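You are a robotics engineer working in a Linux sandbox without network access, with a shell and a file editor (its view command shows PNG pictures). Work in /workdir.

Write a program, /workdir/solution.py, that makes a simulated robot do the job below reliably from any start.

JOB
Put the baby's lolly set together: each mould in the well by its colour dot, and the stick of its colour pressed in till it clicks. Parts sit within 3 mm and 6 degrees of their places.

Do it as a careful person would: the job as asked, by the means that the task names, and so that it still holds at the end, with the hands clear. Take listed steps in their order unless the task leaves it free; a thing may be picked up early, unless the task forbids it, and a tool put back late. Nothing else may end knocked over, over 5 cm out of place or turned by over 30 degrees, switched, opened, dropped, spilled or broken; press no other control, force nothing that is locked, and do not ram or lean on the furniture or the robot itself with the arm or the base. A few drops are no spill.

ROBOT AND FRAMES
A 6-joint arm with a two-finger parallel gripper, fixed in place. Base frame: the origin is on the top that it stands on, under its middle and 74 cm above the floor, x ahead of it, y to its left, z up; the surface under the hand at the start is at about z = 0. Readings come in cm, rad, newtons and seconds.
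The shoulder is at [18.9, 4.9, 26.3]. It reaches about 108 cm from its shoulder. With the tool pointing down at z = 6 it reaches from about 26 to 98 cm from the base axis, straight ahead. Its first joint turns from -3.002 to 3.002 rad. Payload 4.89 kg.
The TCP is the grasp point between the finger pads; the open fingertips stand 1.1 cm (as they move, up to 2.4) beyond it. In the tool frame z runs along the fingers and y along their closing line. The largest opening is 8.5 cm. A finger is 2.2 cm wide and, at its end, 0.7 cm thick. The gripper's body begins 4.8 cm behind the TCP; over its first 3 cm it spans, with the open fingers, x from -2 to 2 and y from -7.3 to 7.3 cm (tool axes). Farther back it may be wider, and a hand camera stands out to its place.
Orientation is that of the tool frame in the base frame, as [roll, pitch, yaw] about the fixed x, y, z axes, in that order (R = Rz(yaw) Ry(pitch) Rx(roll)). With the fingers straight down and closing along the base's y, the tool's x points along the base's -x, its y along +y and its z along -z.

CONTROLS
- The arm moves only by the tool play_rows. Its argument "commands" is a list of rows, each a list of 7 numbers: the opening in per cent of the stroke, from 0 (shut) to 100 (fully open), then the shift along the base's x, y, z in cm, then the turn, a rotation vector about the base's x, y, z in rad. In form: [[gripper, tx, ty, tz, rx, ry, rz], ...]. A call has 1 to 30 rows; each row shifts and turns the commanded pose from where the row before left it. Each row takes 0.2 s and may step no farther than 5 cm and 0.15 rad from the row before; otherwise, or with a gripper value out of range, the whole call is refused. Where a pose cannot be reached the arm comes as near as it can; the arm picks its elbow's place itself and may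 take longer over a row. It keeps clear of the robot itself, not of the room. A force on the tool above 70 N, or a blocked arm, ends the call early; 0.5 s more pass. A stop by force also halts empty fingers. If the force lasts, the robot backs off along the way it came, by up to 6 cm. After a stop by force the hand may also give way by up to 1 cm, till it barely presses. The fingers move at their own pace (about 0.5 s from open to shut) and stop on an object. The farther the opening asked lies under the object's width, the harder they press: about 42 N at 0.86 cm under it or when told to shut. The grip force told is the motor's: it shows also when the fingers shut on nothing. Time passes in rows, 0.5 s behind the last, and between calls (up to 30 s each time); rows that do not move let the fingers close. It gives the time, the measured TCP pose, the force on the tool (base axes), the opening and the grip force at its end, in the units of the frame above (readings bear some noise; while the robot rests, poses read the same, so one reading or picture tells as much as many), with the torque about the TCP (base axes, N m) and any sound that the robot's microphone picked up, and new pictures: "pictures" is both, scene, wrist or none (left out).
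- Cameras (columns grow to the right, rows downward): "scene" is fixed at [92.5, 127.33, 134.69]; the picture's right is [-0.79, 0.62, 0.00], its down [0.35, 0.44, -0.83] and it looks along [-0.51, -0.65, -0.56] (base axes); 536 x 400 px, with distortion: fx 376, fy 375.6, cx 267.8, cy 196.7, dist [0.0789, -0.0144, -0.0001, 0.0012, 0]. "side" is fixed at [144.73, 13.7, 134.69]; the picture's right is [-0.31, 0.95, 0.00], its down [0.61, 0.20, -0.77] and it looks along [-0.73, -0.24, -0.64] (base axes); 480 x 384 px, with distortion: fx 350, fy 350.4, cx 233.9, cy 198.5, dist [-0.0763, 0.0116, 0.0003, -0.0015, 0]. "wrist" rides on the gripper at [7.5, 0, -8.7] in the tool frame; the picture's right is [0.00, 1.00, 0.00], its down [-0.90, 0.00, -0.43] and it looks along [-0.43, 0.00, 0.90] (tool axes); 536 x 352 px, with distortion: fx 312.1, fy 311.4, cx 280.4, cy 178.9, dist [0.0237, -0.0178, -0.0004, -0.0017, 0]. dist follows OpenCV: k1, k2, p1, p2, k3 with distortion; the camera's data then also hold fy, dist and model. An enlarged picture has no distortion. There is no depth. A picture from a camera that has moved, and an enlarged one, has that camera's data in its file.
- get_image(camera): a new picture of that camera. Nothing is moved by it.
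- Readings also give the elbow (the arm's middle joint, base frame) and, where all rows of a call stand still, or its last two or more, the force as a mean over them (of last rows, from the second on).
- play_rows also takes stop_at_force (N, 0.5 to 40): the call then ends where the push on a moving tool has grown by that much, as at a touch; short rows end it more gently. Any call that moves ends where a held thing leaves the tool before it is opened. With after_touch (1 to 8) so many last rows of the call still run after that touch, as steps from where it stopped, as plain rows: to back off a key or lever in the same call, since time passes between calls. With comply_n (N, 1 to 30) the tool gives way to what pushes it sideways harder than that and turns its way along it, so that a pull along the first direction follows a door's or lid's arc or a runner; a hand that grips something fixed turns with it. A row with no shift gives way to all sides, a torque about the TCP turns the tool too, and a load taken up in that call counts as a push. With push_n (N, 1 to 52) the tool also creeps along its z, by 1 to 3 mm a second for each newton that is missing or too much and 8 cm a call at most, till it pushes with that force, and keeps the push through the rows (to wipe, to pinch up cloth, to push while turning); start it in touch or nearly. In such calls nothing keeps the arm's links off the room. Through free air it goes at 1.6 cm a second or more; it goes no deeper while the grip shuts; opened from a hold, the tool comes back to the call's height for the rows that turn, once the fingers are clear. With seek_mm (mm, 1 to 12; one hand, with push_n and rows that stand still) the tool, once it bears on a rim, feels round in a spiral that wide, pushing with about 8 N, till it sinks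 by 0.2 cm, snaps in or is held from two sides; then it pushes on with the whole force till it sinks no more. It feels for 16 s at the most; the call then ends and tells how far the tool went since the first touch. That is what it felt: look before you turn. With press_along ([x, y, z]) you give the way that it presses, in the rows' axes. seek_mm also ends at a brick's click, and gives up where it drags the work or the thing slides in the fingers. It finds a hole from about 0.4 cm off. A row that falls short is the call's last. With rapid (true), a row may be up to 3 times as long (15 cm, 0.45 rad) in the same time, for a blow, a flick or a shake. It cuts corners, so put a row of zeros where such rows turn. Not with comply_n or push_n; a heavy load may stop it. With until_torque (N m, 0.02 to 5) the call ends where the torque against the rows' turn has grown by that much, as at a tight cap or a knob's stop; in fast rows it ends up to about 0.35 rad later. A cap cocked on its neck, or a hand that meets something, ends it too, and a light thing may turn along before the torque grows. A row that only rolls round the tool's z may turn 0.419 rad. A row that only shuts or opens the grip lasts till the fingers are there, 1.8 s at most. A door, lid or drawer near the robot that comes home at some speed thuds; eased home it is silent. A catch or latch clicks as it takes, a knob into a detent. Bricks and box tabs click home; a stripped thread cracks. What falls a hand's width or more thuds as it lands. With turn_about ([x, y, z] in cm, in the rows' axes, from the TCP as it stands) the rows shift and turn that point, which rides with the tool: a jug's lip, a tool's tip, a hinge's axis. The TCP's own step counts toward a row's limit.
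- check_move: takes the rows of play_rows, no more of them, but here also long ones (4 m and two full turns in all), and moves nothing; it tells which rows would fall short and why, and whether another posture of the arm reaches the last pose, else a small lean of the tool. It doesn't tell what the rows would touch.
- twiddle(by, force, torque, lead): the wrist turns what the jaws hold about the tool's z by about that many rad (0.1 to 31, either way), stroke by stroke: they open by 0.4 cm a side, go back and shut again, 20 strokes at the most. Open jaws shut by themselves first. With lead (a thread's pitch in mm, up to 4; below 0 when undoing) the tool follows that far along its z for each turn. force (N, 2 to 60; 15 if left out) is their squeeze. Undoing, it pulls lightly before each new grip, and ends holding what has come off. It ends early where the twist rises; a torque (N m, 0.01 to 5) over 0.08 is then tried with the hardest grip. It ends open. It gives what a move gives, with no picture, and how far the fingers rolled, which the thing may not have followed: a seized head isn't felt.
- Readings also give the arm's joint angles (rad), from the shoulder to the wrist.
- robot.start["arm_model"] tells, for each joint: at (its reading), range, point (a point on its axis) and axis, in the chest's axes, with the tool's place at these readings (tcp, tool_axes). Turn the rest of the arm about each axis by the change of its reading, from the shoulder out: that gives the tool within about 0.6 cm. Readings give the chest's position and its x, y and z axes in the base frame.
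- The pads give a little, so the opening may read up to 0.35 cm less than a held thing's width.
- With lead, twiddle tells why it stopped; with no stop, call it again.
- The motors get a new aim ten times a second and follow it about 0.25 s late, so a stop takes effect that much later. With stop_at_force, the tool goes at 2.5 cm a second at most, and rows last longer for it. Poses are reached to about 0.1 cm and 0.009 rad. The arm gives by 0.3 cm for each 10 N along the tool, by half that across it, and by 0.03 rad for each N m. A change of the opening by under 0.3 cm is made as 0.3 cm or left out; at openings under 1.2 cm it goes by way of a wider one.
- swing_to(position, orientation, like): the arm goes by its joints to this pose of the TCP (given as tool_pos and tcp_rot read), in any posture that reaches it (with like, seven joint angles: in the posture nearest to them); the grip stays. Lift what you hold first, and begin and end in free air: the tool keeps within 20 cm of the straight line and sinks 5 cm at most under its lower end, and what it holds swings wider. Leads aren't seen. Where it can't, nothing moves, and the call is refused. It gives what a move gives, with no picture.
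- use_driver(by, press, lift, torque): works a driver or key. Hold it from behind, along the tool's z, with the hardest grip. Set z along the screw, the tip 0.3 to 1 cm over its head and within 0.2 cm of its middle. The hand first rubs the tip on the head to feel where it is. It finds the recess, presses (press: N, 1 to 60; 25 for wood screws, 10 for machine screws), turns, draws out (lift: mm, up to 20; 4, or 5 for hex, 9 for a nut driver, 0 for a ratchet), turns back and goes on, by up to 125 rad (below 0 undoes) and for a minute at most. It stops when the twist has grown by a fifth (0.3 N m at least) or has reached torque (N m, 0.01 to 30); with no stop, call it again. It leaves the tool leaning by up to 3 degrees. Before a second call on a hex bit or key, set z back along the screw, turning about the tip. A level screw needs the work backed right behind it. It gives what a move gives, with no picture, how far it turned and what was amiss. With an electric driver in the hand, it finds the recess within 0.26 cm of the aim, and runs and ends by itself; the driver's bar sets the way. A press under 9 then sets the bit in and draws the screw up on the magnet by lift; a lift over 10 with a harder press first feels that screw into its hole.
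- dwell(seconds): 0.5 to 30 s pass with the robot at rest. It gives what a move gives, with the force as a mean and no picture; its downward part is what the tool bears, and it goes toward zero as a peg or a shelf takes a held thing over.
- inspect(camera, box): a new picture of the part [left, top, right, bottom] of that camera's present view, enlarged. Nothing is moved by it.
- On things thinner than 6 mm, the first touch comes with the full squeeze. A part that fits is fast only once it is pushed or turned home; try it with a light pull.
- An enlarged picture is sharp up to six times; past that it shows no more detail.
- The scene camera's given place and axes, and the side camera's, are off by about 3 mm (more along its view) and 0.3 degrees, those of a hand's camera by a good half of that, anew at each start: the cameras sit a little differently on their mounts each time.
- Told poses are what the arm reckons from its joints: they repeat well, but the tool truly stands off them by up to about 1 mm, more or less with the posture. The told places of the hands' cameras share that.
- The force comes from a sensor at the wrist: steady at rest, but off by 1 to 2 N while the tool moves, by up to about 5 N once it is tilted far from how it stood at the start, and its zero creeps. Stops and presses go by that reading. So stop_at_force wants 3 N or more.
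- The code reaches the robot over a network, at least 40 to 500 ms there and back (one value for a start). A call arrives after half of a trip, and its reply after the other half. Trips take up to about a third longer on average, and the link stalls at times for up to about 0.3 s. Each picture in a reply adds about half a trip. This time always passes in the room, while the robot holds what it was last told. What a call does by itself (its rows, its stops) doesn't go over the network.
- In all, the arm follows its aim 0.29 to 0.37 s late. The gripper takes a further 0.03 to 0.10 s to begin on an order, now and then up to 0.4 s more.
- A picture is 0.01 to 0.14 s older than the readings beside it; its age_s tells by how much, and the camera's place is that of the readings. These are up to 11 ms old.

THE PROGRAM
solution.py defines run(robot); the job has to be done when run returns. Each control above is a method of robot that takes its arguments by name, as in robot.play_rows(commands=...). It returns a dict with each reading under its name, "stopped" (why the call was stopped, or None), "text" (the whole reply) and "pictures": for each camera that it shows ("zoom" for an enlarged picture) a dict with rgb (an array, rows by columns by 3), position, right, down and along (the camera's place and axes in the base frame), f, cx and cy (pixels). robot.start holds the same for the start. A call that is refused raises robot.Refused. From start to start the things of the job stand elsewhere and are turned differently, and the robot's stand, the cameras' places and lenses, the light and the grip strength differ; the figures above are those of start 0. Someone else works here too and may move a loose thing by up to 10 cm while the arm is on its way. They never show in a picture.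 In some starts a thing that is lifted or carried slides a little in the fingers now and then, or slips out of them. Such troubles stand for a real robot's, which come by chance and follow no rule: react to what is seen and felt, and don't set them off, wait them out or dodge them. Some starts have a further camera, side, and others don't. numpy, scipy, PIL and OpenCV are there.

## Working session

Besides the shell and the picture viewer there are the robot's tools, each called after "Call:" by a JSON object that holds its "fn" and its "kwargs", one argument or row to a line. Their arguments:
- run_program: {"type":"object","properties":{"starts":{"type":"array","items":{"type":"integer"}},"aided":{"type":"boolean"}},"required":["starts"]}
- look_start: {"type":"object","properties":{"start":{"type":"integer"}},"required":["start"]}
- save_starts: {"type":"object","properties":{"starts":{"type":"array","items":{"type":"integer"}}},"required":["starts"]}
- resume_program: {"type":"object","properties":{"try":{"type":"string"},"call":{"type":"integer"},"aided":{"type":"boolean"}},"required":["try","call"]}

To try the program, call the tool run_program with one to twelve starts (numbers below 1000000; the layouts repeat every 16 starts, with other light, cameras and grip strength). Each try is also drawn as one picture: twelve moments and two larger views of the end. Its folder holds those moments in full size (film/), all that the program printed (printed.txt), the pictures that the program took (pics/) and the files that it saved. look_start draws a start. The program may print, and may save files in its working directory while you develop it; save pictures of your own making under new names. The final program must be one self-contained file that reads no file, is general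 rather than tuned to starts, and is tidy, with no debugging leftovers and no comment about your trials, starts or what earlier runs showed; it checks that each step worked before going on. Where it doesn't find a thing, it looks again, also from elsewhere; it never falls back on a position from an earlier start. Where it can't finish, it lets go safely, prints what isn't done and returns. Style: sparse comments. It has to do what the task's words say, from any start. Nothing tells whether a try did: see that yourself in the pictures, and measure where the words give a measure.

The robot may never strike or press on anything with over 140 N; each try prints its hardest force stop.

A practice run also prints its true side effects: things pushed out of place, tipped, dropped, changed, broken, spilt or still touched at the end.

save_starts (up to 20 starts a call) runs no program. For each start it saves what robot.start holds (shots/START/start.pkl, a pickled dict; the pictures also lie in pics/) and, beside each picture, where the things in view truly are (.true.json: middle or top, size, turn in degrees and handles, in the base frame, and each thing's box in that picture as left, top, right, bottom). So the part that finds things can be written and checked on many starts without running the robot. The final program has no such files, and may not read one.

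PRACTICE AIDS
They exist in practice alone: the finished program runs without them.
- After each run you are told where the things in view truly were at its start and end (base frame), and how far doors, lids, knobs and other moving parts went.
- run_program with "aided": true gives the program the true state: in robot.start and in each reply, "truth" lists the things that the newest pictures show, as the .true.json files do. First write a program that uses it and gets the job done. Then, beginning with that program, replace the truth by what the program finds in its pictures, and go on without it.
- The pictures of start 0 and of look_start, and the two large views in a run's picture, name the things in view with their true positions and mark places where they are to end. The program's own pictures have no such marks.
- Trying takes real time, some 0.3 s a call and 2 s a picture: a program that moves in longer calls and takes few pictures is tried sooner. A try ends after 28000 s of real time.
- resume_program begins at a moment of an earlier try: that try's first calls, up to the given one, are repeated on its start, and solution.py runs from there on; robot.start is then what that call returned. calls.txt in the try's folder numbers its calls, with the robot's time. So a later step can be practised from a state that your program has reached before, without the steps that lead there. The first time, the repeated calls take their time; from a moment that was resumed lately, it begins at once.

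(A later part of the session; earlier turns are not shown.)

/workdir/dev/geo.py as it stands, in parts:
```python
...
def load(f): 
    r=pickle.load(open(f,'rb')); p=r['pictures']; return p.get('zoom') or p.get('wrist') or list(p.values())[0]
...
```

View /workdir/start0/pics/000_scene.png

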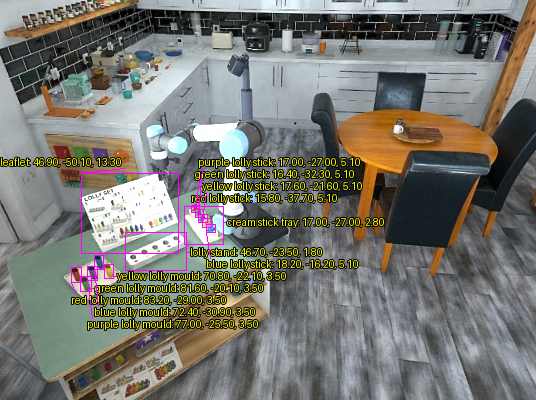

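```bash
cd /workdir; ls runs/006_start0 | head -30; cat runs/006_start0/printed.txt | head -120; python3 -c "
import json
t=json.load(open('shots/0/pics/000_scene.true.json'))
print(t if not isinstance(t,dict) else t.keys())
"; ls shots/0 shots/0/pics
```

```text
blue_m0.pkl
blue_m0z.pkl
blue_m1.pkl
blue_m2z.pkl
blue_m3.pkl
blue_m3z.pkl
blue_m4.pkl
blue_m4z.pkl
blue_m5.pkl
blue_m6.pkl
blue_m6z.pkl
blue_s0.pkl
blue_s00.pkl
blue_s0z.pkl
blue_s1.pkl
blue_s2z.pkl
blue_s3.pkl
blue_s3z.pkl
blue_s4.pkl
blue_s4z.pkl
blue_s5z.pkl
blue_s6z.pkl
blue_s7.pkl
calls.txt
end_scene.pkl
film
film.png
green_m0.pkl
green_m0z.pkl
green_m1.pkl
1.6 go [ 40.  -22.   33.5] -> [ 39.95 -21.9   33.51] dR [-0.004  0.002 -0.002] F [-0.3, 0.0, -0.2] M [0.01, -0.06, 0.02] w 8.51 0.1 j7 -0.909  
5.0 go [ 83.2 -29.   17. ] -> [ 83.17 -28.99  16.89] dR [ 0.002 -0.     0.002] F [-0.9, 0.3, -0.3] M [-0.04, -0.14, 0.01] w 8.51 0.1 j7 0.871  
6.7 grip 5.00 -> [ 83.17 -29.    16.91] dR [ 0.001 -0.006 -0.   ] F [-1.0, 0.4, 0.2] M [-0.04, -0.15, 0.01] w 5.04 0.0 j7 0.873  ['mean force: [-0.88, 0.42, -0.02]']
8.1 go [ 83.2 -29.   12. ] -> [ 83.18 -29.06  12.06] dR [-0.005  0.001 -0.   ] F [-0.2, -0.3, 0.0] M [0.05, -0.03, 0.01] w 5.04 0.1 j7 0.874  
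10.6 go [ 83.2 -29.    6.7] -> [ 83.23 -29.04   6.69] dR [ 0.007  0.002 -0.   ] F [-0.4, -0.1, 0.1] M [0.01, -0.06, 0.01] w 5.04 0.0 j7 0.873  
13.0 grip 2.40 -> [ 83.22 -29.03   6.7 ] dR [ 0.007  0.002 -0.   ] F [-0.5, -0.5, 0.1] M [0.05, -0.08, 0.01] w 2.64 19.6 j7 0.873  ['mean force: [-0.46, -0.19, 0.14]']
   TRUTH red lolly mould ([83.2, -29.0, 3.5], -170.0, 0, [0.4, 6.6]) [46.7, -23.5, 1.8]
15.3 go [ 83.2 -29.   19. ] -> [ 83.2  -28.97  18.98] dR [-0.005  0.001 -0.   ] F [-0.3, 0.3, -0.2] M [-0.04, -0.06, -0.01] w 2.64 19.7 j7 0.876  
   TRUTH red lolly mould ([83.2, -29.0, 15.8], -170.0, 1, [12.6, 18.9]) [46.7, -23.5, 1.8]
19.1 go [ 58.14 -24.37  19.  ] -> [ 58.13 -24.39  18.91] dR [ 0.003 -0.001  0.003] F [0.0, -0.2, -0.2] M [0.03, 0.0, 0.01] w 2.64 19.9 j7 0.894  
20.5 go [ 58.14 -24.37  11.5 ] -> [ 58.13 -24.34  11.55] dR [ 0.003 -0.001  0.003] F [-0.9, -0.2, -0.4] M [0.03, -0.12, 0.01] w 2.64 19.2 j7 0.894  
   TRUTH red lolly mould ([58.1, -24.3, 8.4], -180.0, 0, [5.3, 11.5]) [46.7, -23.5, 1.8]
25.0 go [ 58.14 -24.37   5.8 ] -> [ 58.19 -24.37   7.09] dR [-0.005 -0.002 -0.004] F [-0.3, -0.2, 0.5] M [0.02, -0.08, 0.01] w 2.64 20.1 j7 0.904 stopped in row 14: the force on the tool changed by as much as was asked; the commanded pose now lies on the row's line, as far along as the tool got ["stopped in row 14: the force on the tool changed by as much as was asked; the commanded pose now lies on the row's line, as far along as the tool got"]
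   TRUTH red lolly mould ([58.2, -24.3, 3.9], -180.0, 0, [0.8, 7.0]) [46.7, -23.5, 1.8]
27.1 grip 3.60 -> [ 58.19 -24.36   7.09] dR [-0.005 -0.002 -0.004] F [-0.6, -0.2, 0.3] M [0.02, -0.09, 0.0] w 3.63 0.1 j7 0.904  ['mean force: [-0.46, 0.04, 0.1]']
28.6 go [ 58.14 -24.37  13.  ] -> [ 58.12 -24.32  12.97] dR [ 0.     0.004 -0.004] F [-0.3, -0.3, -0.2] M [0.05, -0.04, 0.01] w 3.63 0.0 j7 0.902  
   TRUTH red lolly mould ([58.2, -24.3, 3.9], -180.0, 0, [0.8, 7.0]) [46.7, -23.5, 1.8]
30.8 go [ 58.14 -24.37  19.  ] -> [ 58.15 -24.33  19.03] dR [-0.     0.004  0.005] F [-0.3, -0.5, -0.3] M [0.09, -0.05, -0.01] w 3.63 0.0 j7 0.894  
34.3 go [ 33.  -37.7  19. ] -> [ 33.   -37.74  19.  ] dR [-0.011 -0.001 -0.   ] F [-0.2, 0.0, 0.2] M [-0.01, -0.03, 0.0] w 3.63 0.1 j7 2.004  
36.7 grip 3.00 -> [ 33.03 -37.72  19.  ] dR [-0.011  0.001  0.002] F [0.1, 0.2, 0.2] M [-0.02, 0.01, 0.0] w 3.04 0.2 j7 2.005  ['mean force: [0.11, 0.02, 0.06]']
38.7 go [ 15.81 -37.62  14.8 ] -> [ 15.86 -37.69  14.81] dR [ 0.002 -0.     0.002] F [0.4, -0.1, 0.5] M [0.02, 0.05, 0.02] w 3.04 0.1 j7 1.578  
41.5 go [ 15.8  -37.69   8.8 ] -> [ 15.79 -37.68   8.81] dR [0.002 0.001 0.002] F [-0.3, 0.3, 0.1] M [-0.05, -0.04, 0.02] w 3.04 0.1 j7 1.578  
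43.7 grip 0.30 -> [ 15.79 -37.68   8.81] dR [0.002 0.001 0.002] F [-0.3, -0.2, 0.1] M [0.03, -0.06, 0.01] w 1.21 32.3 j7 1.578  ['mean force: [-0.41, -0.07, 0.31]']
   TRUTH red lolly stick ([15.7, -37.6, 5.1], -96.0, 0, [1.0, 9.2]) [46.7, -23.5, 1.8]
45.8 go [ 15.79 -37.68  14.81] -> [ 15.79 -37.65  14.77] dR [ 0.002  0.002 -0.007] F [-0.6, -0.1, -0.9] M [0.03, -0.09, 0.0] w 1.21 32.2 j7 1.587  
   TRUTH red lolly stick ([15.8, -37.6, 11.1], -96.0, 0, [7.0, 15.2]) [46.7, -23.5, 1.8]
48.6 go [ 33.  -37.7  20. ] -> [ 32.97 -37.69  20.07] dR [-0.004 -0.005  0.002] F [-0.7, -0.1, -0.1] M [0.02, -0.1, -0.01] w 1.21 32.6 j7 2.0  
52.9 go [ 58.12 -24.38  20.  ] -> [ 58.09 -24.47  19.95] dR [-0.     0.004  0.   ] F [-0.3, -0.6, 0.0] M [0.09, -0.04, 0.01] w 1.21 32.4 j7 0.897  
54.0 go [ 58.12 -24.38  16.  ] -> [ 58.11 -24.37  16.  ] dR [-0.002  0.004  0.   ] F [-0.2, -0.2, 0.4] M [0.02, -0.04, 0.01] w 1.21 32.4 j7 0.899  
   TRUTH red lolly stick ([58.1, -24.4, 12.3], 0.0, 0, [8.2, 16.4]) [46.7, -23.5, 1.8]
58.1 go [ 58.12 -24.38   9.  ] -> [ 58.14 -24.41  12.13] dR [ 0.    -0.004  0.   ] F [-0.1, 0.0, -0.3] M [0.0, -0.01, -0.01] w 1.21 32.1 j7 0.897 stopped in row 12: the force on the tool changed by as much as was asked; the commanded pose now lies on the row's line, as far along as the tool got ["stopped in row 12: the force on the tool changed by as much as was asked; the commanded pose now lies on the row's line, as far along as the tool got"]
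   TRUTH red lolly stick ([58.1, -24.4, 8.4], 0.0, 0, [4.3, 12.6]) [46.7, -23.5, 1.8]
59.7 go [ 58.14 -24.41  11.88] -> [ 58.15 -24.38  11.95] dR [ 0.    -0.004  0.   ] F [-0.3, 0.0, -0.2] M [-0.01, -0.04, 0.01] w 1.21 32.2 j7 0.897  
61.0 go [ 58.15 -24.38  11.7 ] -> [ 58.15 -24.4   11.84] dR [ 0.    -0.004  0.   ] F [-0.3, 0.1, 2.4] M [0.04, -0.05, 0.01] w 1.21 32.5 j7 0.897  
62.2 go [ 58.15 -24.4   11.59] -> [ 58.19 -24.37  11.66] dR [-0.004  0.002  0.   ] F [2.1, -0.1, 4.9] M [-0.02, -0.13, 0.0] w 1.21 32.2 j7 0.901  
63.4 go [ 58.19 -24.37  11.41] -> [ 58.18 -24.35  11.35] dR [-0.004  0.004  0.   ] F [1.4, -0.7, 4.8] M [0.01, -0.15, 0.02] w 1.21 32.9 j7 0.901  
64.6 go [ 58.18 -24.35  11.1 ] -> [ 58.18 -24.38  11.16] dR [0.007 0.001 0.   ] F [1.0, -1.0, 5.1] M [0.02, -0.16, 0.0] w 1.21 32.7 j7 0.895  
65.8 go [ 58.18 -24.38  10.91] -> [ 58.15 -24.37  10.94] dR [ 0.005 -0.004  0.   ] F [0.7, -0.7, 5.1] M [0.07, -0.04, 0.0] w 1.21 32.4 j7 0.895  
66.9 go [ 58.15 -24.37  10.69] -> [ 58.19 -24.39  10.62] dR [-0.002  0.002  0.   ] F [-0.6, 0.7, 5.4] M [0.03, -0.04, 0.02] w 1.21 32.4 j7 0.899  
68.1 go [ 58.19 -24.39  10.37] -> [ 58.17 -24.37  10.5 ] dR [-0.007 -0.002  0.   ] F [0.3, 0.0, 7.0] M [-0.09, -0.13, 0.01] w 1.21 31.8 j7 0.899  
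69.3 go [ 58.17 -24.37  10.25] -> [ 58.16 -24.38  10.19] dR [ 0.005 -0.001  0.   ] F [-0.4, 0.1, 7.5] M [0.09, 0.0, -0.01] w 1.21 32.0 j7 0.897  ['heard: snap']
70.5 go [ 58.16 -24.38   9.94] -> [ 58.17 -24.39  10.18] dR [0.002 0.002 0.002] F [0.8, 1.8, 12.4] M [0.25, -0.11, 0.0] w 1.21 32.3 j7 0.897  
71.7 go [ 58.17 -24.39   9.93] -> [ 58.21 -24.4   10.17] dR [-0.     0.004  0.   ] F [-0.5, 1.5, 17.3] M [0.25, -0.01, 0.06] w 1.21 32.4 j7 0.901  
72.9 go [ 58.21 -24.4    9.92] -> [ 58.28 -24.43  10.15] dR [ 0.001  0.002 -0.007] F [-1.7, 1.8, 23.9] M [0.24, 0.09, 0.02] w 1.21 32.1 j7 0.908  
   TRUTH red lolly stick ([58.2, -24.4, 6.5], 0.0, 0, [2.3, 10.6]) [46.7, -23.5, 1.8]
75.9 grip 2.50 -> [ 58.31 -24.44  10.2 ] dR [ 0.     0.004 -0.007] F [-0.3, -0.2, 0.4] M [0.03, -0.04, 0.02] w 2.49 0.1 j7 0.908  ['mean force: [-0.08, -0.17, 0.49]']
77.8 go [ 58.31 -24.44  19.  ] -> [ 58.09 -24.36  18.01] dR [-0.005 -0.004  0.002] F [-0.5, -0.2, -0.2] M [0.02, -0.09, -0.01] w 2.49 0.1 j7 0.897  
   TRUTH red lolly stick ([58.2, -24.4, 6.5], 0.0, 0, [2.4, 10.6]) [46.7, -23.5, 1.8]
79.4 go [ 58.09 -24.36  18.01] -> [ 58.12 -24.39  18.03] dR [ 0.007 -0.002  0.001] F [-0.5, -0.2, 0.1] M [0.02, -0.07, -0.01] w 2.49 0.1 j7 0.894  
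81.2 go [ 70.8 -22.1  17. ] -> [ 70.78 -22.09  16.92] dR [-0.     0.002 -0.005] F [-0.3, -0.5, 0.4] M [0.09, -0.07, 0.01] w 2.49 0.1 j7 0.876  
82.9 grip 5.00 -> [ 70.78 -22.11  16.93] dR [ 0.    -0.001  0.004] F [-0.8, -0.4, 0.3] M [0.05, -0.13, 0.01] w 4.99 0.1 j7 0.867  ['mean force: [-0.81, -0.61, 0.18]']
84.3 go [ 70.8 -22.1  12. ] -> [ 70.81 -22.1   12.  ] dR [-0.     0.001 -0.005] F [-0.3, -0.4, 0.7] M [0.06, -0.04, 0.01] w 4.99 0.1 j7 0.876  
86.9 go [ 70.8 -22.1   6.7] -> [ 70.81 -22.12   6.79] dR [-0.     0.001  0.004] F [-0.3, -0.3, 0.7] M [0.05, -0.04, 0.01] w 4.99 0.0 j7 0.867  
89.4 grip 2.40 -> [ 70.79 -22.1    6.75] dR [-0.     0.001  0.004] F [0.1, -0.4, 0.7] M [0.05, -0.01, 0.0] w 2.64 20.2 j7 0.867  ['mean force: [0.01, -0.38, 0.62]']
   TRUTH yellow lolly mould ([70.8, -22.1, 3.5], -170.0, 0, [0.4, 6.6]) [46.7, -23.5, 1.8]
91.7 go [ 70.8 -22.1  19. ] -> [ 70.78 -22.08  18.98] dR [-0.     0.001 -0.005] F [0.2, 0.2, -0.4] M [-0.02, 0.03, -0.01] w 2.64 20.4 j7 0.876  
   TRUTH yellow lolly mould ([70.8, -22.1, 15.7], -170.0, 0, [12.6, 18.8]) [46.7, -23.5, 1.8]
94.6 go [ 52.42 -24.37  19.  ] -> [ 52.46 -24.37  18.96] dR [-0.002 -0.002  0.005] F [0.1, -0.3, -0.2] M [0.05, 0.01, -0.01] w 2.64 20.3 j7 0.824  
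96.0 go [ 52.42 -24.37  11.5 ] -> [ 52.37 -24.39  11.54] dR [-0.002 -0.    -0.004] F [0.0, -0.4, 0.4] M [0.05, -0.01, 0.01] w 2.64 20.7 j7 0.831  
   TRUTH yellow lolly mould ([52.4, -24.4, 8.3], 180.0, 0, [5.2, 11.4]) [46.7, -23.5, 1.8]
100.4 go [ 52.42 -24.37   5.8 ] -> [ 52.43 -24.41   7.14] dR [-0.002 -0.002 -0.004] F [0.0, -0.6, 1.1] M [0.06, -0.1, 0.01] w 2.64 19.7 j7 0.833 stopped in row 14: the force on the tool changed by as much as was asked; the commanded pose now lies on the row's line, as far along as the tool got ["stopped in row 14: the force on the tool changed by as much as was asked; the commanded pose now lies on the row's line, as far along as the tool got"]
   TRUTH yellow lolly mould ([52.4, -24.4, 3.9], 180.0, 0, [0.8, 7.0]) [46.7, -23.5, 1.8]
103.0 grip 3.60 -> [ 52.42 -24.4    7.13] dR [-0.    -0.    -0.004] F [-0.6, -0.1, 0.2] M [0.02, -0.09, 0.01] w 3.63 0.0 j7 0.833  ['mean force: [-0.37, -0.3, 0.39]']
104.6 go [ 52.42 -24.37  13.  ] -> [ 52.4  -24.36  12.98] dR [-0.002 -0.002  0.006] F [-0.5, -0.5, -0.3] M [0.07, -0.08, 0.0] w 3.63 0.0 j7 0.824  
   TRUTH yellow lolly mould ([52.4, -24.4, 3.9], 180.0, 0, [0.8, 7.0]) [46.7, -23.5, 1.8]
106.8 go [ 52.42 -24.37  19.  ] -> [ 52.4  -24.38  19.01] dR [ 0.003  0.004 -0.004] F [-0.7, 0.1, 0.3] M [-0.03, -0.11, 0.0] w 3.63 0.0 j7 0.833  
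110.6 go [ 33.  -21.6  19. ] -> [ 32.99 -21.6   19.05] dR [0.002 0.002 0.001] F [-0.8, -0.5, -0.2] M [0.05, -0.09, -0.08] w 3.63 0.1 j7 2.433  
112.8 grip 3.00 -> [ 32.96 -21.55  19.03] dR [-0.     0.002  0.004] F [-1.0, -0.7, -0.2] M [0.05, -0.13, -0.09] w 3.04 0.1 j7 2.433  ['mean force: [-0.88, -0.78, -0.14]']
114.6 go [ 20.64 -21.9   14.02] -> [ 20.64 -21.9   14.03] dR [ 0.001 -0.    -0.006] F [-0.3, -0.1, 0.8] M [-0.03, -0.08, -0.05] w 3.04 0.0 j7 2.14  
117.4 go [ 18.11 -21.65   8.58] -> [ 18.1  -21.71   8.59] dR [0.002 0.002 0.003] F [-0.4, -0.1, 0.6] M [-0.03, -0.08, -0.06] w 3.04 0.0 j7 2.054  
119.6 grip 0.30 -> [ 18.1  -21.75   8.66] dR [0.001 0.002 0.004] F [-0.5, -0.1, 3.2] M [-0.1, -0.12, -0.05] w 1.21 32.4 j7 2.054  ['mean force: [-0.48, -0.28, 2.19]']
   TRUTH yellow lolly stick ([17.6, -21.7, 5.1], -96.0, 0, [1.0, 9.2]) [46.7, -23.5, 1.8]
121.8 go [ 18.1  -21.75  14.66] -> [ 18.12 -21.68  14.61] dR [0.002 0.002 0.003] F [-0.4, -0.1, 0.0] M [-0.03, -0.06, -0.07] w 1.21 32.0 j7 2.054  
   TRUTH yellow lolly stick ([17.6, -21.6, 11.0], -96.0, 0, [6.9, 15.1]) [46.7, -23.5, 1.8]
124.4 go [ 33.  -21.6  20. ] -> [ 32.99 -21.62  19.97] dR [-0.002 -0.003 -0.003] F [-0.8, -0.4, 0.2] M [0.0, -0.12, -0.08] w 1.21 31.9 j7 2.435  
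128.0 go [ 52.52 -23.86  20.  ] -> [ 52.46 -23.84  20.03] dR [ 0.001  0.001 -0.002] F [-0.3, -0.2, -0.3] M [0.05, -0.02, 0.01] w 1.21 31.9 j7 0.962  
129.3 go [ 52.52 -23.86  16.  ] -> [ 52.49 -23.87  15.98] dR [-0.004 -0.003  0.003] F [0.6, -0.1, 0.2] M [0.06, 0.1, -0.03] w 1.21 31.8 j7 0.956  
   TRUTH yellow lolly stick ([52.5, -24.3, 12.3], 0.0, 0, [8.2, 16.4]) [46.7, -23.5, 1.8]
133.5 go [ 52.52 -23.86   9.  ] -> [ 52.54 -23.85  12.03] dR [-0.002 -0.001  0.002] F [0.0, 0.0, -0.6] M [-0.01, 0.01, 0.0] w 1.21 32.1 j7 0.958 stopped in row 12: the force on the tool changed by as much as was asked; the commanded pose now lies on the row's line, as far along as the tool got ["stopped in row 12: the force on the tool changed by as much as was asked; the commanded pose now lies on the row's line, as far along as the tool got"]
   TRUTH yellow lolly stick ([52.5, -24.4, 8.5], 0.0, 0, [4.4, 12.6]) [46.7, -23.5, 1.8]
135.1 go [ 52.54 -23.85  11.78] -> [ 52.58 -23.86  11.87] dR [ 0.003  0.006 -0.006] F [-0.1, 0.2, -0.4] M [-0.05, -0.01, 0.0] w 1.21 32.0 j7 0.969  
136.2 go [ 52.58 -23.86  11.62] -> [ 52.55 -23.87  11.76] dR [-0.002  0.001  0.002] F [-1.0, 0.3, 4.2] M [0.04, 0.12, -0.01] w 1.21 31.7 j7 0.96  
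137.4 go [ 52.55 -23.87  11.51] -> [ 52.57 -23.87  11.57] dR [ 0.    -0.001  0.001] F [-1.3, 0.1, 4.6] M [0.01, 0.14, -0.01] w 1.21 31.5 j7 0.958  
138.6 go [ 52.57 -23.87  11.32] -> [ 52.56 -23.93  11.36] dR [ 0.001 -0.003  0.002] F [-1.0, 0.5, 5.0] M [0.06, 0.16, -0.03] w 1.21 32.1 j7 0.958  
139.8 go [ 52.56 -23.93  11.11] -> [ 52.57 -23.86  11.04] dR [-0.001 -0.     0.   ] F [0.2, -0.9, 4.7] M [-0.14, 0.07, -0.01] w 1.21 32.0 j7 0.96  
141.0 go [ 52.57 -23.86  10.79] -> [ 52.59 -23.88  10.82] dR [0.002 0.002 0.001] F [-0.6, 0.6, 5.7] M [0.03, 0.1, -0.01] w 1.21 31.7 j7 0.96  
142.2 go [ 52.59 -23.88  10.57] -> [ 52.58 -23.85  10.56] dR [ 0.     0.001 -0.007] F [-1.0, 0.3, 5.3] M [0.11, 0.06, 0.02] w 1.21 31.7 j7 0.97  
143.3 go [ 52.58 -23.85  10.31] -> [ 52.61 -23.84  10.35] dR [-0.005 -0.001  0.002] F [0.0, -0.3, 5.1] M [-0.01, 0.13, -0.04] w 1.21 32.1 j7 0.96  
144.5 go [ 52.61 -23.84  10.1 ] -> [ 52.61 -23.89  10.07] dR [0.002 0.001 0.001] F [-1.0, 0.0, 6.8] M [0.0, 0.11, -0.02] w 1.21 31.2 j7 0.958  ['heard: snap']
145.6 go [ 52.61 -23.89   9.82] -> [ 52.6  -23.86  10.05] dR [-0.002  0.     0.   ] F [-1.1, 0.4, 11.7] M [0.05, 0.1, -0.01] w 1.21 31.8 j7 0.96  
146.8 go [ 52.6  -23.86   9.8 ] -> [ 52.61 -23.84  10.04] dR [-0.004  0.     0.   ] F [-2.0, 0.3, 17.0] M [0.05, 0.15, -0.02] w 1.21 32.1 j7 0.962  
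147.9 go [ 52.61 -23.84   9.79] -> [ 52.59 -23.83  10.05] dR [-0.005  0.001 -0.   ] F [-2.6, 0.3, 22.1] M [0.09, 0.24, -0.03] w 1.21 32.1 j7 0.963  
   TRUTH yellow lolly stick ([52.6, -24.3, 6.5], 0.0, 0, [2.3, 10.6]) [46.7, -23.5, 1.8]
150.9 grip 2.50 -> [ 52.6  -23.82  10.09] dR [-0.005  0.001 -0.   ] F [0.1, 0.1, 0.7] M [0.06, 0.03, 0.0] w 2.49 0.2 j7 0.963  ['mean force: [0.16, -0.14, 0.92]']
152.9 go [ 52.6  -23.82  19.  ] -> [ 52.52 -23.83  17.97] dR [ 0.015 -0.003  0.002] F [0.8, 0.0, 0.0] M [0.02, 0.12, -0.04] w 2.49 0.1 j7 0.956  
   TRUTH yellow lolly stick ([52.6, -24.3, 6.5], 0.0, 0, [2.4, 10.6]) [46.7, -23.5, 1.8]
155.0 go [ 52.52 -23.83  17.97] -> [ 52.52 -23.82  17.99] dR [-0.005  0.001  0.001] F [0.1, -0.2, 0.1] M [0.03, 0.02, 0.01] w 2.49 0.2 j7 0.84  
157.6 go [ 81.6 -20.1  17. ] -> [ 81.57 -20.1   16.97] dR [ 0.002  0.002 -0.001] F [-0.5, -0.2, 0.3] M [0.03, -0.09, 0.0] w 2.49 0.1 j7 0.965  
159.4 grip 5.00 -> [ 81.56 -20.13  16.98] dR [ 0.002 -0.001 -0.   ] F [-0.7, -0.2, 0.1] M [0.03, -0.11, 0.01] w 4.95 0.1 j7 0.963  ['mean force: [-0.76, -0.24, 0.22]']
160.7 go [ 81.6 -20.1  12. ] -> [ 81.59 -20.13  12.07] dR [ 0.002 -0.001 -0.   ] F [-0.5, -0.4, 0.4] M [0.06, -0.07, 0.01] w 4.95 0.0 j7 0.963  
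163.3 go [ 81.6 -20.1   6.7] -> [ 81.58 -20.14   6.7 ] dR [-0.005  0.004 -0.   ] F [0.3, -0.2, 0.7] M [0.03, 0.03, 0.02] w 4.95 0.0 j7 0.967  
165.8 grip 2.40 -> [ 81.58 -20.14   6.71] dR [-0.005  0.003 -0.   ] F [-0.3, -0.5, 0.9] M [0.07, -0.04, 0.02] w 2.64 21.0 j7 0.967  ['mean force: [-0.28, -0.29, 0.98]']
   TRUTH green lolly mould ([81.6, -20.1, 3.5], -170.0, 0, [0.4, 6.6]) [46.7, -23.5, 1.8]
168.8 go [ 81.6 -20.1  19. ] -> [ 81.59 -20.04  19.01] dR [ 0.005 -0.001  0.001] F [-0.3, -0.4, -0.1] M [0.06, -0.04, 0.0] w 2.64 18.7 j7 0.963  
   TRUTH green lolly mould ([81.6, -20.0, 15.8], -170.0, 0, [12.7, 18.9]) [46.7, -23.5, 1.8]
172.4 go [ 46.7  -24.37  19.  ] -> [ 46.68 -24.34  18.93] dR [ 0. -0.  0.] F [0.0, 0.1, 0.0] M [0.0, 0.01, 0.0] w 2.64 18.5 j7 0.745  
173.7 go [ 46.7  -24.37  11.5 ] -> [ 46.71 -24.42  11.56] dR [ 0. -0.  0.] F [-0.2, -0.9, 0.3] M [0.13, -0.03, 0.01] w 2.64 18.8 j7 0.744  
   TRUTH green lolly mould ([46.7, -24.4, 8.3], -180.0, 0, [5.2, 11.5]) [46.7, -23.5, 1.8]
178.2 go [ 46.7  -24.37   5.8 ] -> [ 46.72 -24.41   7.11] dR [ 0. -0.  0.] F [-0.1, 0.3, 0.8] M [-0.04, -0.03, 0.01] w 2.64 18.7 j7 0.744 stopped in row 14: the force on the tool changed by as much as was asked; the commanded pose now lies on the row's line, as far along as the tool got ["stopped in row 14: the force on the tool changed by as much as was asked; the commanded pose now lies on the row's line, as far along as the tool got"]
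   TRUTH green lolly mould ([46.7, -24.4, 3.9], -180.0, 0, [0.8, 7.0]) [46.7, -23.5, 1.8]
180.4 grip 3.60 -> [ 46.72 -24.41   7.11] dR [ 0. -0.  0.] F [-0.4, 0.1, 0.4] M [-0.02, -0.05, 0.01] w 3.63 0.1 j7 0.744  ['mean force: [-0.22, 0.0, 0.43]']
182.0 go [ 46.7  -24.37  13.  ] -> [ 46.67 -24.36  13.01] dR [ 0. -0.  0.] F [-0.5, -0.2, -0.4] M [0.03, -0.07, -0.01] w 3.63 0.0 j7 0.744  
   TRUTH green lolly mould ([46.7, -24.4, 3.9], -180.0, 0, [0.8, 7.0]) [46.7, -23.5, 1.8]
184.3 go [ 46.7  -24.37  19.  ] -> [ 46.71 -24.39  18.98] dR [ 0.    -0.002  0.   ] F [-1.0, -0.3, -0.3] M [0.06, -0.14, -0.01] w 3.63 0.1 j7 0.744  
187.8 go [ 33.  -32.3  19. ] -> [ 33.07 -32.32  18.98] dR [ 0.006  0.004 -0.001] F [0.0, 0.3, 0.3] M [-0.02, 0.0, 0.01] w 3.63 0.1 j7 2.053  
189.8 grip 3.00 -> [ 33.09 -32.31  18.97] dR [0.006 0.006 0.001] F [0.1, 0.1, 0.0] M [-0.01, 0.02, 0.02] w 3.04 0.0 j7 2.053  ['mean force: [0.34, 0.19, 0.07]']
191.7 go [ 16.45 -32.35  14.8 ] -> [ 16.5  -32.33  14.83] dR [ 0.001 -0.003 -0.   ] F [-0.2, -0.1, 0.3] M [0.03, -0.02, 0.01] w 3.04 0.1 j7 1.581  
194.6 go [ 16.41 -32.31   8.8 ] -> [ 16.34 -32.32   8.77] dR [ 0.002 -0.    -0.   ] F [-0.2, -0.3, 0.6] M [0.04, -0.03, 0.01] w 3.04 0.0 j7 1.58  
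196.8 grip 0.30 -> [ 16.35 -32.32   8.77] dR [ 0.001 -0.    -0.   ] F [-0.3, -0.5, 0.8] M [0.08, -0.05, 0.02] w 1.21 32.0 j7 1.58  ['mean force: [-0.24, -0.25, 0.81]']
   TRUTH green lolly stick ([16.4, -32.3, 5.1], -96.0, 0, [1.0, 9.2]) [46.7, -23.5, 1.8]
dict_keys(['time_s', 'things'])
shots/0:
pics
start.pkl

shots/0/pics:
000_scene.json
000_scene.png
000_scene.true.json
000_side.json
000_side.png
000_side.true.json
000_wrist.json
000_wrist.png
000_wrist.true.json
```

```bash
cd /workdir; python3 -c "
import json,glob,pickle
for s in range(18):
    d={}
    for f in glob.glob(f'shots/{s}/pics/*.true.json'):
        for t in json.load(open(f))['things']: d[t['name']]=t
    st=pickle.load(open(f'shots/{s}/start.pkl','rb'))
    print(s,st['tool_pos'],st['tcp_rot'],st['joint angles'],list(st['pictures']))
    for n,t in d.items():
        if 'mould' in n and 'lolly' in n or 'lolly stick' in n: continue
        print('    ',n,t['centre'],t.get('yaw'),t.get('size'))
    print('     M',[(n[0],*t['centre'][:2],t['yaw']) for n,t in d.items() if 'lolly mould' in n])
    print('     S',[(n[0],*t['centre'][:2],t['yaw']) for n,t in d.items() if 'lolly stick' in n])
st=pickle.load(open('shots/0/start.pkl','rb'))
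print(st['arm_model']); print(st['text'])
"; cat solution.py | head -80
```

```text
0 [32.75, -32.55, 33.55] [-3.14, 0.0, -3.14] [-1.206, -0.187, 0.0, 2.025, 1.84, 1.571, -1.208] ['scene', 'wrist', 'side']
     lolly stand [46.7, -23.5, 1.8] 180.0 [29.5, 9.5, 3.6]
     leaflet [46.9, -50.1, 13.3] 179.0 [42.0, 19.3, 26.5]
     cream stick tray [17.0, -27.0, 2.8] 174.0 [12.0, 28.5, 5.6]
     M [('r', 83.2, -29.0, -170.0), ('y', 70.8, -22.1, -170.0), ('g', 81.6, -20.1, -170.0), ('b', 72.4, -30.9, -170.0), ('p', 77.0, -25.5, -170.0)]
     S [('r', 15.8, -37.7, -96.0), ('y', 17.6, -21.6, -96.0), ('g', 16.4, -32.3, -96.0), ('b', 18.2, -16.2, -96.0), ('p', 17.0, -27.0, -96.0)]
1 [46.6, 36.59, 32.08] [-3.141, 0.0, -3.142] [0.485, 0.134, 0.0, 1.751, 1.885, 1.571, 0.487] ['scene', 'wrist', 'side']
     lolly stand [41.8, 9.1, 1.8] -130.0 [29.5, 9.5, 3.6]
     cream mould tray [68.7, 26.4, 0.7] -143.0 [19.0, 21.0, 1.4]
     M [('r', 75.8, 26.1, -143.0), ('y', 61.6, 26.6, -143.0), ('g', 70.3, 33.3, -143.0), ('b', 67.0, 19.4, -143.0), ('p', 68.7, 26.4, -143.0)]
     S [('r', 34.0, -25.5, -42.0), ('y', 22.0, -14.7, -42.0), ('g', 30.0, -21.9, -42.0), ('b', 18.0, -11.0, -42.0), ('p', 26.0, -18.3, -42.0)]
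2 [50.02, -12.41, 33.84] [3.14, 0.0, -3.141] [-0.572, -0.094, 0.0, 1.937, 1.841, 1.571, -0.572] ['scene', 'wrist', 'side']
     lolly stand [50.3, -26.2, 1.8] 176.0 [29.5, 9.5, 3.6]
     M [('r', 87.3, -34.7, -172.0), ('y', 75.1, -27.4, -172.0), ('g', 86.0, -25.8, -172.0), ('b', 76.4, -36.3, -172.0), ('p', 81.2, -31.0, -172.0)]
     S [('r', 22.1, -41.3, -92.0), ('y', 22.6, -25.1, -92.0), ('g', 22.2, -35.9, -92.0), ('b', 22.7, -19.7, -92.0), ('p', 22.4, -30.5, -92.0)]
3 [51.06, -10.84, 31.09] [-3.141, 0.002, -3.14] [-0.531, -0.058, 0.0, 1.979, 1.922, 1.571, -0.531] ['scene', 'wrist', 'side']
     lolly stand [49.3, -19.2, 1.8] -161.0 [29.5, 9.5, 3.6]
     leaflet [50.2, -46.4, 13.3] 180.0 [42.0, 19.3, 26.5]
     cream mould tray [78.6, -18.2, 0.7] -168.0 [19.0, 21.0, 1.4]
     cream stick tray [20.7, -23.8, 2.8] 168.0 [12.0, 28.5, 5.6]
     M [('r', 84.9, -21.5, -168.0), ('y', 72.3, -15.0, -168.0), ('g', 83.0, -12.7, -168.0), ('b', 74.2, -23.8, -168.0), ('p', 78.6, -18.2, -168.0)]
     S [('r', 18.5, -34.4, -102.0), ('y', 21.8, -18.5, -102.0), ('g', 19.6, -29.1, -102.0), ('b', 22.9, -13.2, -102.0), ('p', 20.7, -23.8, -102.0)]
4 [42.25, -18.84, 31.62] [-3.14, 0.0, 3.141] [-0.813, -0.208, 0.0, 2.091, 1.885, 1.573, -0.813] ['scene', 'wrist', 'side']
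     lolly stand [47.5, -20.7, 1.8] 159.0 [29.5, 9.5, 3.6]
     leaflet [46.7, -50.0, 13.3] 180.0 [42.0, 19.3, 26.5]
     cream stick tray [18.4, -27.9, 2.8] 179.0 [12.0, 28.5, 5.6]
     M [('r', 82.0, -31.4, 180.0), ('y', 71.0, -22.3, 180.0), ('g', 82.0, -22.4, 180.0), ('b', 71.0, -31.3, 180.0), ('p', 76.5, -26.9, 180.0)]
     S [('r', 18.1, -38.7, -91.0), ('y', 18.5, -22.5, -91.0), ('g', 18.3, -33.3, -91.0), ('b', 18.6, -17.1, -91.0), ('p', 18.4, -27.9, -91.0)]
5 [39.01, -27.91, 35.53] [-3.141, 0.0, -3.141] [-1.018, -0.169, 0.0, 1.958, 1.789, 1.571, -1.018] ['scene', 'wrist', 'side']
     lolly stand [46.1, -22.0, 1.8] 178.0 [29.5, 9.5, 3.6]
     leaflet [46.7, -50.0, 13.3] 180.0 [42.0, 19.3, 26.5]
     cream stick tray [18.3, -27.5, 2.8] 172.0 [12.0, 28.5, 5.6]
     M [('r', 83.8, -31.7, 170.0), ('y', 74.4, -21.0, 170.0), ('g', 85.3, -22.8, 170.0), ('b', 72.9, -29.8, 170.0), ('p', 79.1, -26.3, 170.0)]
     S [('r', 16.7, -38.2, -98.0), ('y', 19.0, -22.2, -98.0), ('g', 17.5, -32.9, -98.0), ('b', 19.8, -16.8, -98.0), ('p', 18.3, -27.5, -98.0)]
6 [43.74, -31.79, 34.73] [-3.138, 0.001, -3.14] [-0.974, -0.012, 0.0, 1.84, 1.829, 1.573, -0.976] ['scene', 'wrist', 'side']
     lolly stand [46.7, -23.5, 1.8] 180.0 [29.5, 9.5, 3.6]
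     leaflet [46.7, -50.0, 13.3] 180.0 [42.0, 19.3, 26.5]
     cream stick tray [17.8, -27.1, 2.8] -180.0 [12.0, 28.5, 5.6]
     M [('r', 82.8, -30.5, -176.0), ('y', 71.2, -22.4, -176.0), ('g', 82.1, -21.5, -176.0), ('b', 71.9, -31.3, -176.0), ('p', 77.0, -26.4, -176.0)]
     S [('r', 17.8, -37.9, -90.0), ('y', 17.8, -21.7, -90.0), ('g', 17.8, -32.5, -90.0), ('b', 17.8, -16.3, -90.0), ('p', 17.8, -27.1, -90.0)]
7 [47.71, -11.79, 29.28] [3.142, 0.0, 3.142] [-0.59, -0.119, 0.0, 2.082, 1.965, 1.571, -0.59] ['scene', 'wrist', 'side']
     lolly stand [46.5, -22.7, 1.8] -179.0 [29.5, 9.5, 3.6]
     cream stick tray [19.7, -28.0, 2.8] 180.0 [12.0, 28.5, 5.6]
     leaflet [46.7, -50.0, 13.3] 180.0 [42.0, 19.3, 26.5]
     cream mould tray [77.2, -27.3, 0.7] -176.0 [19.0, 21.0, 1.4]
     M [('r', 83.1, -31.4, -176.0), ('y', 71.4, -23.2, -176.0), ('g', 82.4, -22.4, -176.0), ('b', 72.1, -32.2, -176.0), ('p', 77.2, -27.3, -176.0)]
     S [('r', 19.7, -38.8, -90.0), ('y', 19.7, -22.6, -90.0), ('g', 19.7, -33.4, -90.0), ('b', 19.7, -17.2, -90.0), ('p', 19.7, -28.0, -90.0)]
8 [41.17, -37.03, 26.13] [-3.142, 0.0, 3.14] [-1.077, 0.108, 0.0, 1.946, 2.053, 1.571, -1.075] ['scene', 'wrist', 'side']
     lolly stand [45.9, -22.9, 1.8] -165.0 [29.5, 9.5, 3.6]
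     leaflet [46.7, -50.0, 13.3] 180.0 [42.0, 19.3, 26.5]
     cream stick tray [19.7, -28.0, 2.8] 180.0 [12.0, 28.5, 5.6]
     M [('r', 81.4, -28.0, -180.0), ('y', 70.3, -19.1, -180.0), ('g', 81.3, -19.0, -180.0), ('b', 70.4, -28.1, -180.0), ('p', 75.8, -23.5, -180.0)]
     S [('r', 19.7, -38.8, -90.0), ('y', 19.7, -22.6, -90.0), ('g', 19.7, -33.4, -90.0), ('b', 19.7, -17.2, -90.0), ('p', 19.7, -28.0, -90.0)]
9 [43.02, 20.12, 31.66] [-3.141, 0.0, -3.14] [0.175, -0.173, 0.0, 2.063, 1.89, 1.571, 0.173] ['scene', 'wrist', 'side']
     lolly stand [44.6, 6.4, 1.8] -135.0 [29.5, 9.5, 3.6]
     cream mould tray [66.5, 25.5, 0.7] -135.0 [19.0, 21.0, 1.4]
     leaflet [63.7, -12.2, 13.3] -135.0 [42.0, 19.3, 26.5]
     M [('r', 73.6, 26.2, -135.0), ('y', 59.4, 24.8, -135.0), ('g', 67.2, 32.6, -135.0), ('b', 65.8, 18.4, -135.0), ('p', 66.5, 25.5, -135.0)]
     S [('r', 34.4, -25.0, -52.0), ('y', 24.3, -12.3, -52.0), ('g', 31.0, -20.8, -52.0), ('b', 20.9, -8.1, -52.0), ('p', 27.7, -16.6, -52.0)]
10 [11.55, -57.05, 27.99] [-3.141, 0.0, -3.141] [-1.71, 0.23, 0.0, 1.747, 1.976, 1.571, -1.71] ['scene', 'wrist', 'side']
     lolly stand [49.8, -25.3, 1.8] -169.0 [29.5, 9.5, 3.6]
     cream stick tray [22.9, -31.6, 2.8] 174.0 [12.0, 28.5, 5.6]
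     leaflet [50.2, -53.5, 13.3] 180.0 [42.0, 19.3, 26.5]
     M [('r', 86.1, -33.1, -174.0), ('y', 74.3, -25.2, -174.0), ('g', 85.2, -24.2, -174.0), ('b', 75.2, -34.2, -174.0), ('p', 80.2, -29.2, -174.0)]
     S [('r', 21.9, -42.4, -96.0), ('y', 23.5, -26.3, -96.0), ('g', 22.4, -37.0, -96.0), ('b', 24.0, -20.9, -96.0), ('p', 22.9, -31.6, -96.0)]
11 [44.53, -41.33, 30.39] [-3.142, 0.0, -3.142] [-1.059, 0.19, 0.0, 1.73, 1.92, 1.571, -1.059] ['scene', 'wrist', 'side']
     lolly stand [49.8, -19.6, 1.8] -179.0 [29.5, 9.5, 3.6]
     leaflet [50.2, -46.4, 13.3] 180.0 [42.0, 19.3, 26.5]
     cream stick tray [23.2, -24.5, 2.8] 180.0 [12.0, 28.5, 5.6]
     M [('r', 88.7, -24.5, -171.0), ('y', 76.4, -17.4, -171.0), ('g', 87.2, -15.6, -171.0), ('b', 77.8, -26.3, -171.0), ('p', 82.5, -20.9, -171.0)]
     S [('r', 23.2, -35.3, -90.0), ('y', 23.2, -19.1, -90.0), ('g', 23.2, -29.9, -90.0), ('b', 23.2, -13.7, -90.0), ('p', 23.2, -24.5, -90.0)]
12 [26.52, -43.4, 28.82] [-3.141, 0.0, 3.141] [-1.412, 0.005, 0.0, 1.979, 1.984, 1.571, -1.412] ['scene', 'wrist', 'side']
     lolly stand [49.7, -23.8, 1.8] -175.0 [29.5, 9.5, 3.6]
     cream stick tray [21.3, -30.5, 2.8] 169.0 [12.0, 28.5, 5.6]
     leaflet [50.2, -53.5, 13.3] 180.0 [42.0, 19.3, 26.5]
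     M [('r', 86.7, -33.3, -170.0), ('y', 74.3, -26.4, -170.0), ('g', 85.1, -24.5, -170.0), ('b', 75.9, -35.3, -170.0), ('p', 80.5, -29.9, -170.0)]
     S [('r', 19.3, -41.1, -101.0), ('y', 22.4, -25.2, -101.0), ('g', 20.3, -35.8, -101.0), ('b', 23.4, -19.9, -101.0), ('p', 21.3, -30.5, -101.0)]
13 [14.04, -43.94, 26.3] [-3.141, 0.0, 3.141] [-1.695, -0.049, 0.0, 2.103, 2.054, 1.571, -1.695] ['scene', 'wrist', 'side']
     lolly stand [46.7, -23.5, 1.8] 180.0 [29.5, 9.5, 3.6]
     cream stick tray [17.5, -27.8, 2.8] 176.0 [12.0, 28.5, 5.6]
     leaflet [46.7, -50.0, 13.3] 180.0 [42.0, 19.3, 26.5]
     M [('r', 81.4, -28.3, -178.0), ('y', 70.0, -19.8, -178.0), ('g', 81.0, -19.3, -178.0), ('b', 70.4, -28.7, -178.0), ('p', 75.7, -24.0, -178.0)]
     S [('r', 16.7, -38.6, -94.0), ('y', 17.9, -22.4, -94.0), ('g', 17.1, -33.2, -94.0), ('b', 18.3, -17.1, -94.0), ('p', 17.5, -27.8, -94.0)]
14 [23.59, -39.61, 28.77] [-3.142, 0.0, -3.141] [-1.466, -0.113, 0.0, 2.091, 1.979, 1.571, -1.468] ['scene', 'wrist', 'side']
     lolly stand [46.7, -23.5, 1.8] 180.0 [29.5, 9.5, 3.6]
     cream stick tray [19.7, -28.0, 2.8] 180.0 [12.0, 28.5, 5.6]
     leaflet [46.7, -50.0, 13.3] 180.0 [42.0, 19.3, 26.5]
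     M [('r', 81.8, -29.0, -177.0), ('y', 70.3, -20.7, -177.0), ('g', 81.3, -20.0, -177.0), ('b', 70.8, -29.7, -177.0), ('p', 76.1, -24.9, -177.0)]
     S [('r', 19.7, -38.8, -90.0), ('y', 19.7, -22.6, -90.0), ('g', 19.7, -33.4, -90.0), ('b', 19.7, -17.2, -90.0), ('p', 19.7, -28.0, -90.0)]
15 [49.83, 0.85, 25.91] [3.14, 0.0, -3.142] [-0.291, -0.065, 0.0, 2.129, 2.063, 1.571, -0.291] ['scene', 'wrist', 'side']
     lolly stand [46.5, -23.2, 1.8] -177.0 [29.5, 9.5, 3.6]
     cream mould tray [75.7, -25.5, 0.7] 180.0 [19.0, 21.0, 1.4]
     M [('r', 81.2, -30.0, 180.0), ('y', 70.2, -21.0, 180.0), ('g', 81.2, -21.0, 180.0), ('b', 70.2, -30.0, 180.0), ('p', 75.7, -25.5, 180.0)]
     S [('r', 14.3, -37.5, -106.0), ('y', 18.7, -21.9, -106.0), ('g', 15.8, -32.3, -106.0), ('b', 20.2, -16.7, -106.0), ('p', 17.2, -27.1, -106.0)]
16 [59.41, -4.89, 33.64] [-3.142, 0.0, -3.142] [-0.344, 0.099, 0.0, 1.747, 1.847, 1.571, -0.344] ['scene', 'wrist', 'side']
     lolly stand [46.7, -23.5, 1.8] 180.0 [29.5, 9.5, 3.6]
     cream mould tray [77.0, -25.5, 0.7] -170.0 [19.0, 21.0, 1.4]
     M [('r', 83.2, -29.0, -170.0), ('y', 70.8, -22.1, -170.0), ('g', 81.6, -20.1, -170.0), ('b', 72.4, -30.9, -170.0), ('p', 77.0, -25.5, -170.0)]
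     S [('r', 15.8, -37.7, -96.0), ('y', 17.6, -21.6, -96.0), ('g', 16.4, -32.3, -96.0), ('b', 18.2, -16.2, -96.0), ('p', 17.0, -27.0, -96.0)]
17 [55.41, 5.89, 29.68] [-3.14, 0.0, -3.142] [-0.154, 0.04, 0.0, 1.922, 1.962, 1.573, -0.154] ['scene', 'wrist', 'side']
     lolly stand [41.8, 9.1, 1.8] -130.0 [29.5, 9.5, 3.6]
     leaflet [63.3, -12.3, 13.3] -135.0 [42.0, 19.3, 26.5]
     cream mould tray [68.7, 26.4, 0.7] -143.0 [19.0, 21.0, 1.4]
     M [('r', 75.8, 26.1, -143.0), ('y', 61.6, 26.6, -143.0), ('g', 70.3, 33.3, -143.0), ('b', 67.0, 19.5, -143.0), ('p', 68.7, 26.4, -143.0)]
     S [('r', 34.0, -25.5, -42.0), ('y', 22.0, -14.6, -42.0), ('g', 30.0, -21.9, -42.0), ('b', 18.0, -11.0, -42.0), ('p', 26.0, -18.3, -42.0)]
{'at': [-1.2062, -0.18727, 0.0, 2.02493, 1.83905, 1.57149, -1.20724], 'range': [[-2.96706, 2.96706], [-1.65806, 1.95477], [0.0, 0.0], [0.03491, 2.86234], [-1.15192, 4.76475], [-2.96706, 2.96706], [-3.05433, 3.05433]], 'point': [[6.0, 0.0, 0.0], [18.89, 4.92, 0.0], [18.89, 4.92, 0.0], [3.83, 7.65, 41.76], [17.31, -27.68, 31.43], [29.18, -23.16, 31.43], [32.74, -32.52, 21.44]], 'axis': [[0.0, 0.0, 1.0], [0.9343, 0.3565, 0.0], [0.0, 0.0, 0.0], [0.9343, 0.3565, 0.0], [-0.9343, -0.3565, 0.0], [-0.3565, 0.9343, -0.0015], [-0.0001, -0.0017, -1.0]], 'slides': [False, False, False, False, False, False, False], 'tcp': [32.74, -32.54, 7.24], 'tool_axes': [[-1.0, -0.001, 0.0001], [-0.001, 1.0, -0.0017], [-0.0001, -0.0017, -1.0]]}
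time: 0.0
tool_pos: [32.75, -32.55, 33.55]
tcp_rot: [-3.14, 0.0, -3.14]
contact_force: [0.0, -0.2, 0.2]
moment: [0.02, 0.0, 0.0]
grip_width: 8.51
grasp_force: 0.0
joint angles: [-1.206, -0.187, 0.0, 2.025, 1.84, 1.571, -1.208]
elbow: [3.81, 7.61, 68.1]
chest position: [0.01, -0.01, 26.31]
chest axes: [[1.0, 0.0, 0.0], [0.0, 1.0, 0.0], [0.0, 0.0, 1.0]]
import numpy as np, pickle, cv2
from scipy.spatial.transform import Rotation as Rot

def down(yaw, lean=0.0):
    return Rot.from_euler('z', yaw) * Rot.from_euler('y', lean) * Rot.from_euler('xyz', [np.pi, 0, np.pi])
def wrap(a): return (a + np.pi) % (2 * np.pi) - np.pi

class Arm:
    def __init__(s, robot):
        s.r = robot; s.last = robot.start; s.g = 100.0 * s.last['grip_width'] / 8.5; s.g = min(s.g, 100)
        m = s.R.as_matrix()
        s.yaw = np.arctan2(-m[0, 1], m[1, 1]); s.lean = 0
        j = s.last['joint angles']; y0 = j[0] - j[6]; s.yaw = y0 + wrap(s.yaw - y0)
    @property
    def p(s): return np.array(s.last['tool_pos'], float)
    @property
    def R(s): return Rot.from_euler('xyz', s.last['tcp_rot'])
    def rows(s, rows, **k):
        s.last = s.r.play_rows(commands=[[float(v) for v in r] for r in rows], **k)
        return s.last
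    def plan(s, wps, step=4.0):
        rows = []; p, R, y, l = s.p, s.R, s.yaw, s.lean
        for q, y2, l2 in wps:
            q = np.array(q, float)
            n = int(max(1, np.ceil(np.linalg.norm(q - p) / step), np.ceil(np.hypot(y2 - y, l2 - l) / 0.13)))
            for i in range(1, n + 1):
                R2 = down(y + (y2 - y) * i / n, l + (l2 - l) * i / n)
                rows.append([s.g, *map(float, (q - p) / n), *map(float, (R2 * R.inv()).as_rotvec())]); R = R2
            p, y, l = q, y2, l2
        return rows
    def go(s, p, yaw=None, lean=None, step=4.0, **k):
        yaw = s.yaw if yaw is None else yaw; lean = s.lean if lean is None else lean
        rows = s.plan([(p, yaw, lean)], step)
        for i in range(0, len(rows), 30): s.rows(rows[i:i + 30], **k)
        s.yaw, s.lean = yaw, lean
        s.log('go %s' % np.round(p, 2))
        return s.last
    def log(s, t):
        L = s.last
        extra = [l for l in L['text'].split('\n') if l.split(':')[0] not in ('time', 'tool_pos', 'tcp_rot', 'contact_force', 'moment', 'grip_width', 'grasp_force', 'joint angles', 'elbow', 'chest position', 'chest axes') and not l.startswith('joints allow')]
        print('%.1f' % L['time'], t, '->', np.round(s.p, 2), 'dR', np.round((s.R * down(s.yaw, s.lean).inv()).as_rotvec(), 3), 'F', L['contact_force'], 'M', L['moment'], 'w', L['grip_width'], L['grasp_force'], 'j7', L['joint angles'][6], L['stopped'] or '', extra or '')
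    def grip(s, w, n=3):
        s.g = float(np.clip(w / 8.5 * 100, 0, 100)); s.rows([[s.g, 0, 0, 0, 0, 0, 0]] * n); s.log('grip %.2f' % w)
    def save(s, name, rep):
        rep = dict(rep); rep['arm'] = {k: v for k, v in s.last.items() if k not in ('pictures', 'truth')}
        pickle.dump(rep, open(name + '.pkl', 'wb'))
        return rep
    def shot(s, name, cam='wrist'):
        return s.save(name, s.r.get_image(camera=cam))
    def zoom(s, name, box, cam='wrist'):
        return s.save(name, s.r.inspect(camera=cam, box=[int(b) for b in box]))
    def zz(s, name, cam, P, h):
        pic = s.pics[cam]; d = np.array(P, float) - pic['position']
        c = np.array([pic['cx'] + pic['f'] * (d @ pic['right']) / (d @ pic['along']), pic['cy'] + pic['f'] * (d @ pic['down']) / (d @ pic['along'])])
        return s.zoom(name, [c[0] - h, c[1] - h * .75, c[0] + h, c[1] + h * .75], cam)

def truth(rep):
    return {x['name']: x for x in rep['truth']}

def run(robot):
    a = Arm(robot); a.pics = robot.start['pictures']
    T = truth(robot.start)
    a.go([40, -22, 33.5])
    def show(rep, n):
        t = truth(rep).get(n); print('   TRUTH', n, t)
        return t
    def orbit(tag, n, P):
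        k = 0
        for yaw, lean, d in ((-1.57, 0.44, 10), (-1.57, -0.3, 8), (0, 0, 8), (-3.0, 0, 8), (-.8, 0.3, 6), (0.8, -0.3, 8)):
            R = down(yaw, lean).as_matrix()
            tcp = np.array(P) - R @ [0, 0, d] + R @ [d * .45, 0, 0]
            a.go(a.p * [1, 1, 0] + [0, 0, 15]); a.go(tcp * [1, 1, 0] + [0, 0, 15], yaw, lean); a.go(tcp)
            a.shot('%s%d' % (tag, k))
            pic = a.r.get_image(camera='wrist')['pictures']['wrist']; dd = np.array(P) - pic['position']
            c = np.array([pic['cx'] + pic['f'] * (dd @ pic['right']) / (dd @ pic['along']), pic['cy'] + pic['f'] * (dd @ pic['down']) / (dd @ pic['along'])])
            show(a.zoom('%s%dz' % (tag, k), [c[0] - 110, max(0, c[1] - 90), c[0] + 110, c[1] + 90]), n); k += 1
    n = 'red lolly stick'; m = T[n]; p = np.array(m['centre']) * [1, 1, 0]
    yaw = wrap(np.radians(m['yaw']) + np.pi / 2) - np.pi
    a.go(p + [5, 0, 20], yaw, 0); a.grip(3); a.go(p + [0, 0, 15]); a.go(p + [0, 0, 8.8], step=1.5); a.grip(.3); a.go(p + [0, 0, 20])
    a.go([45, -12, 25]); a.go([50, -2, 20], -1.57, 0); a.go([50, -2, 12], -1.57, -0.9); a.go([50, -2, 6.5], step=1)
```

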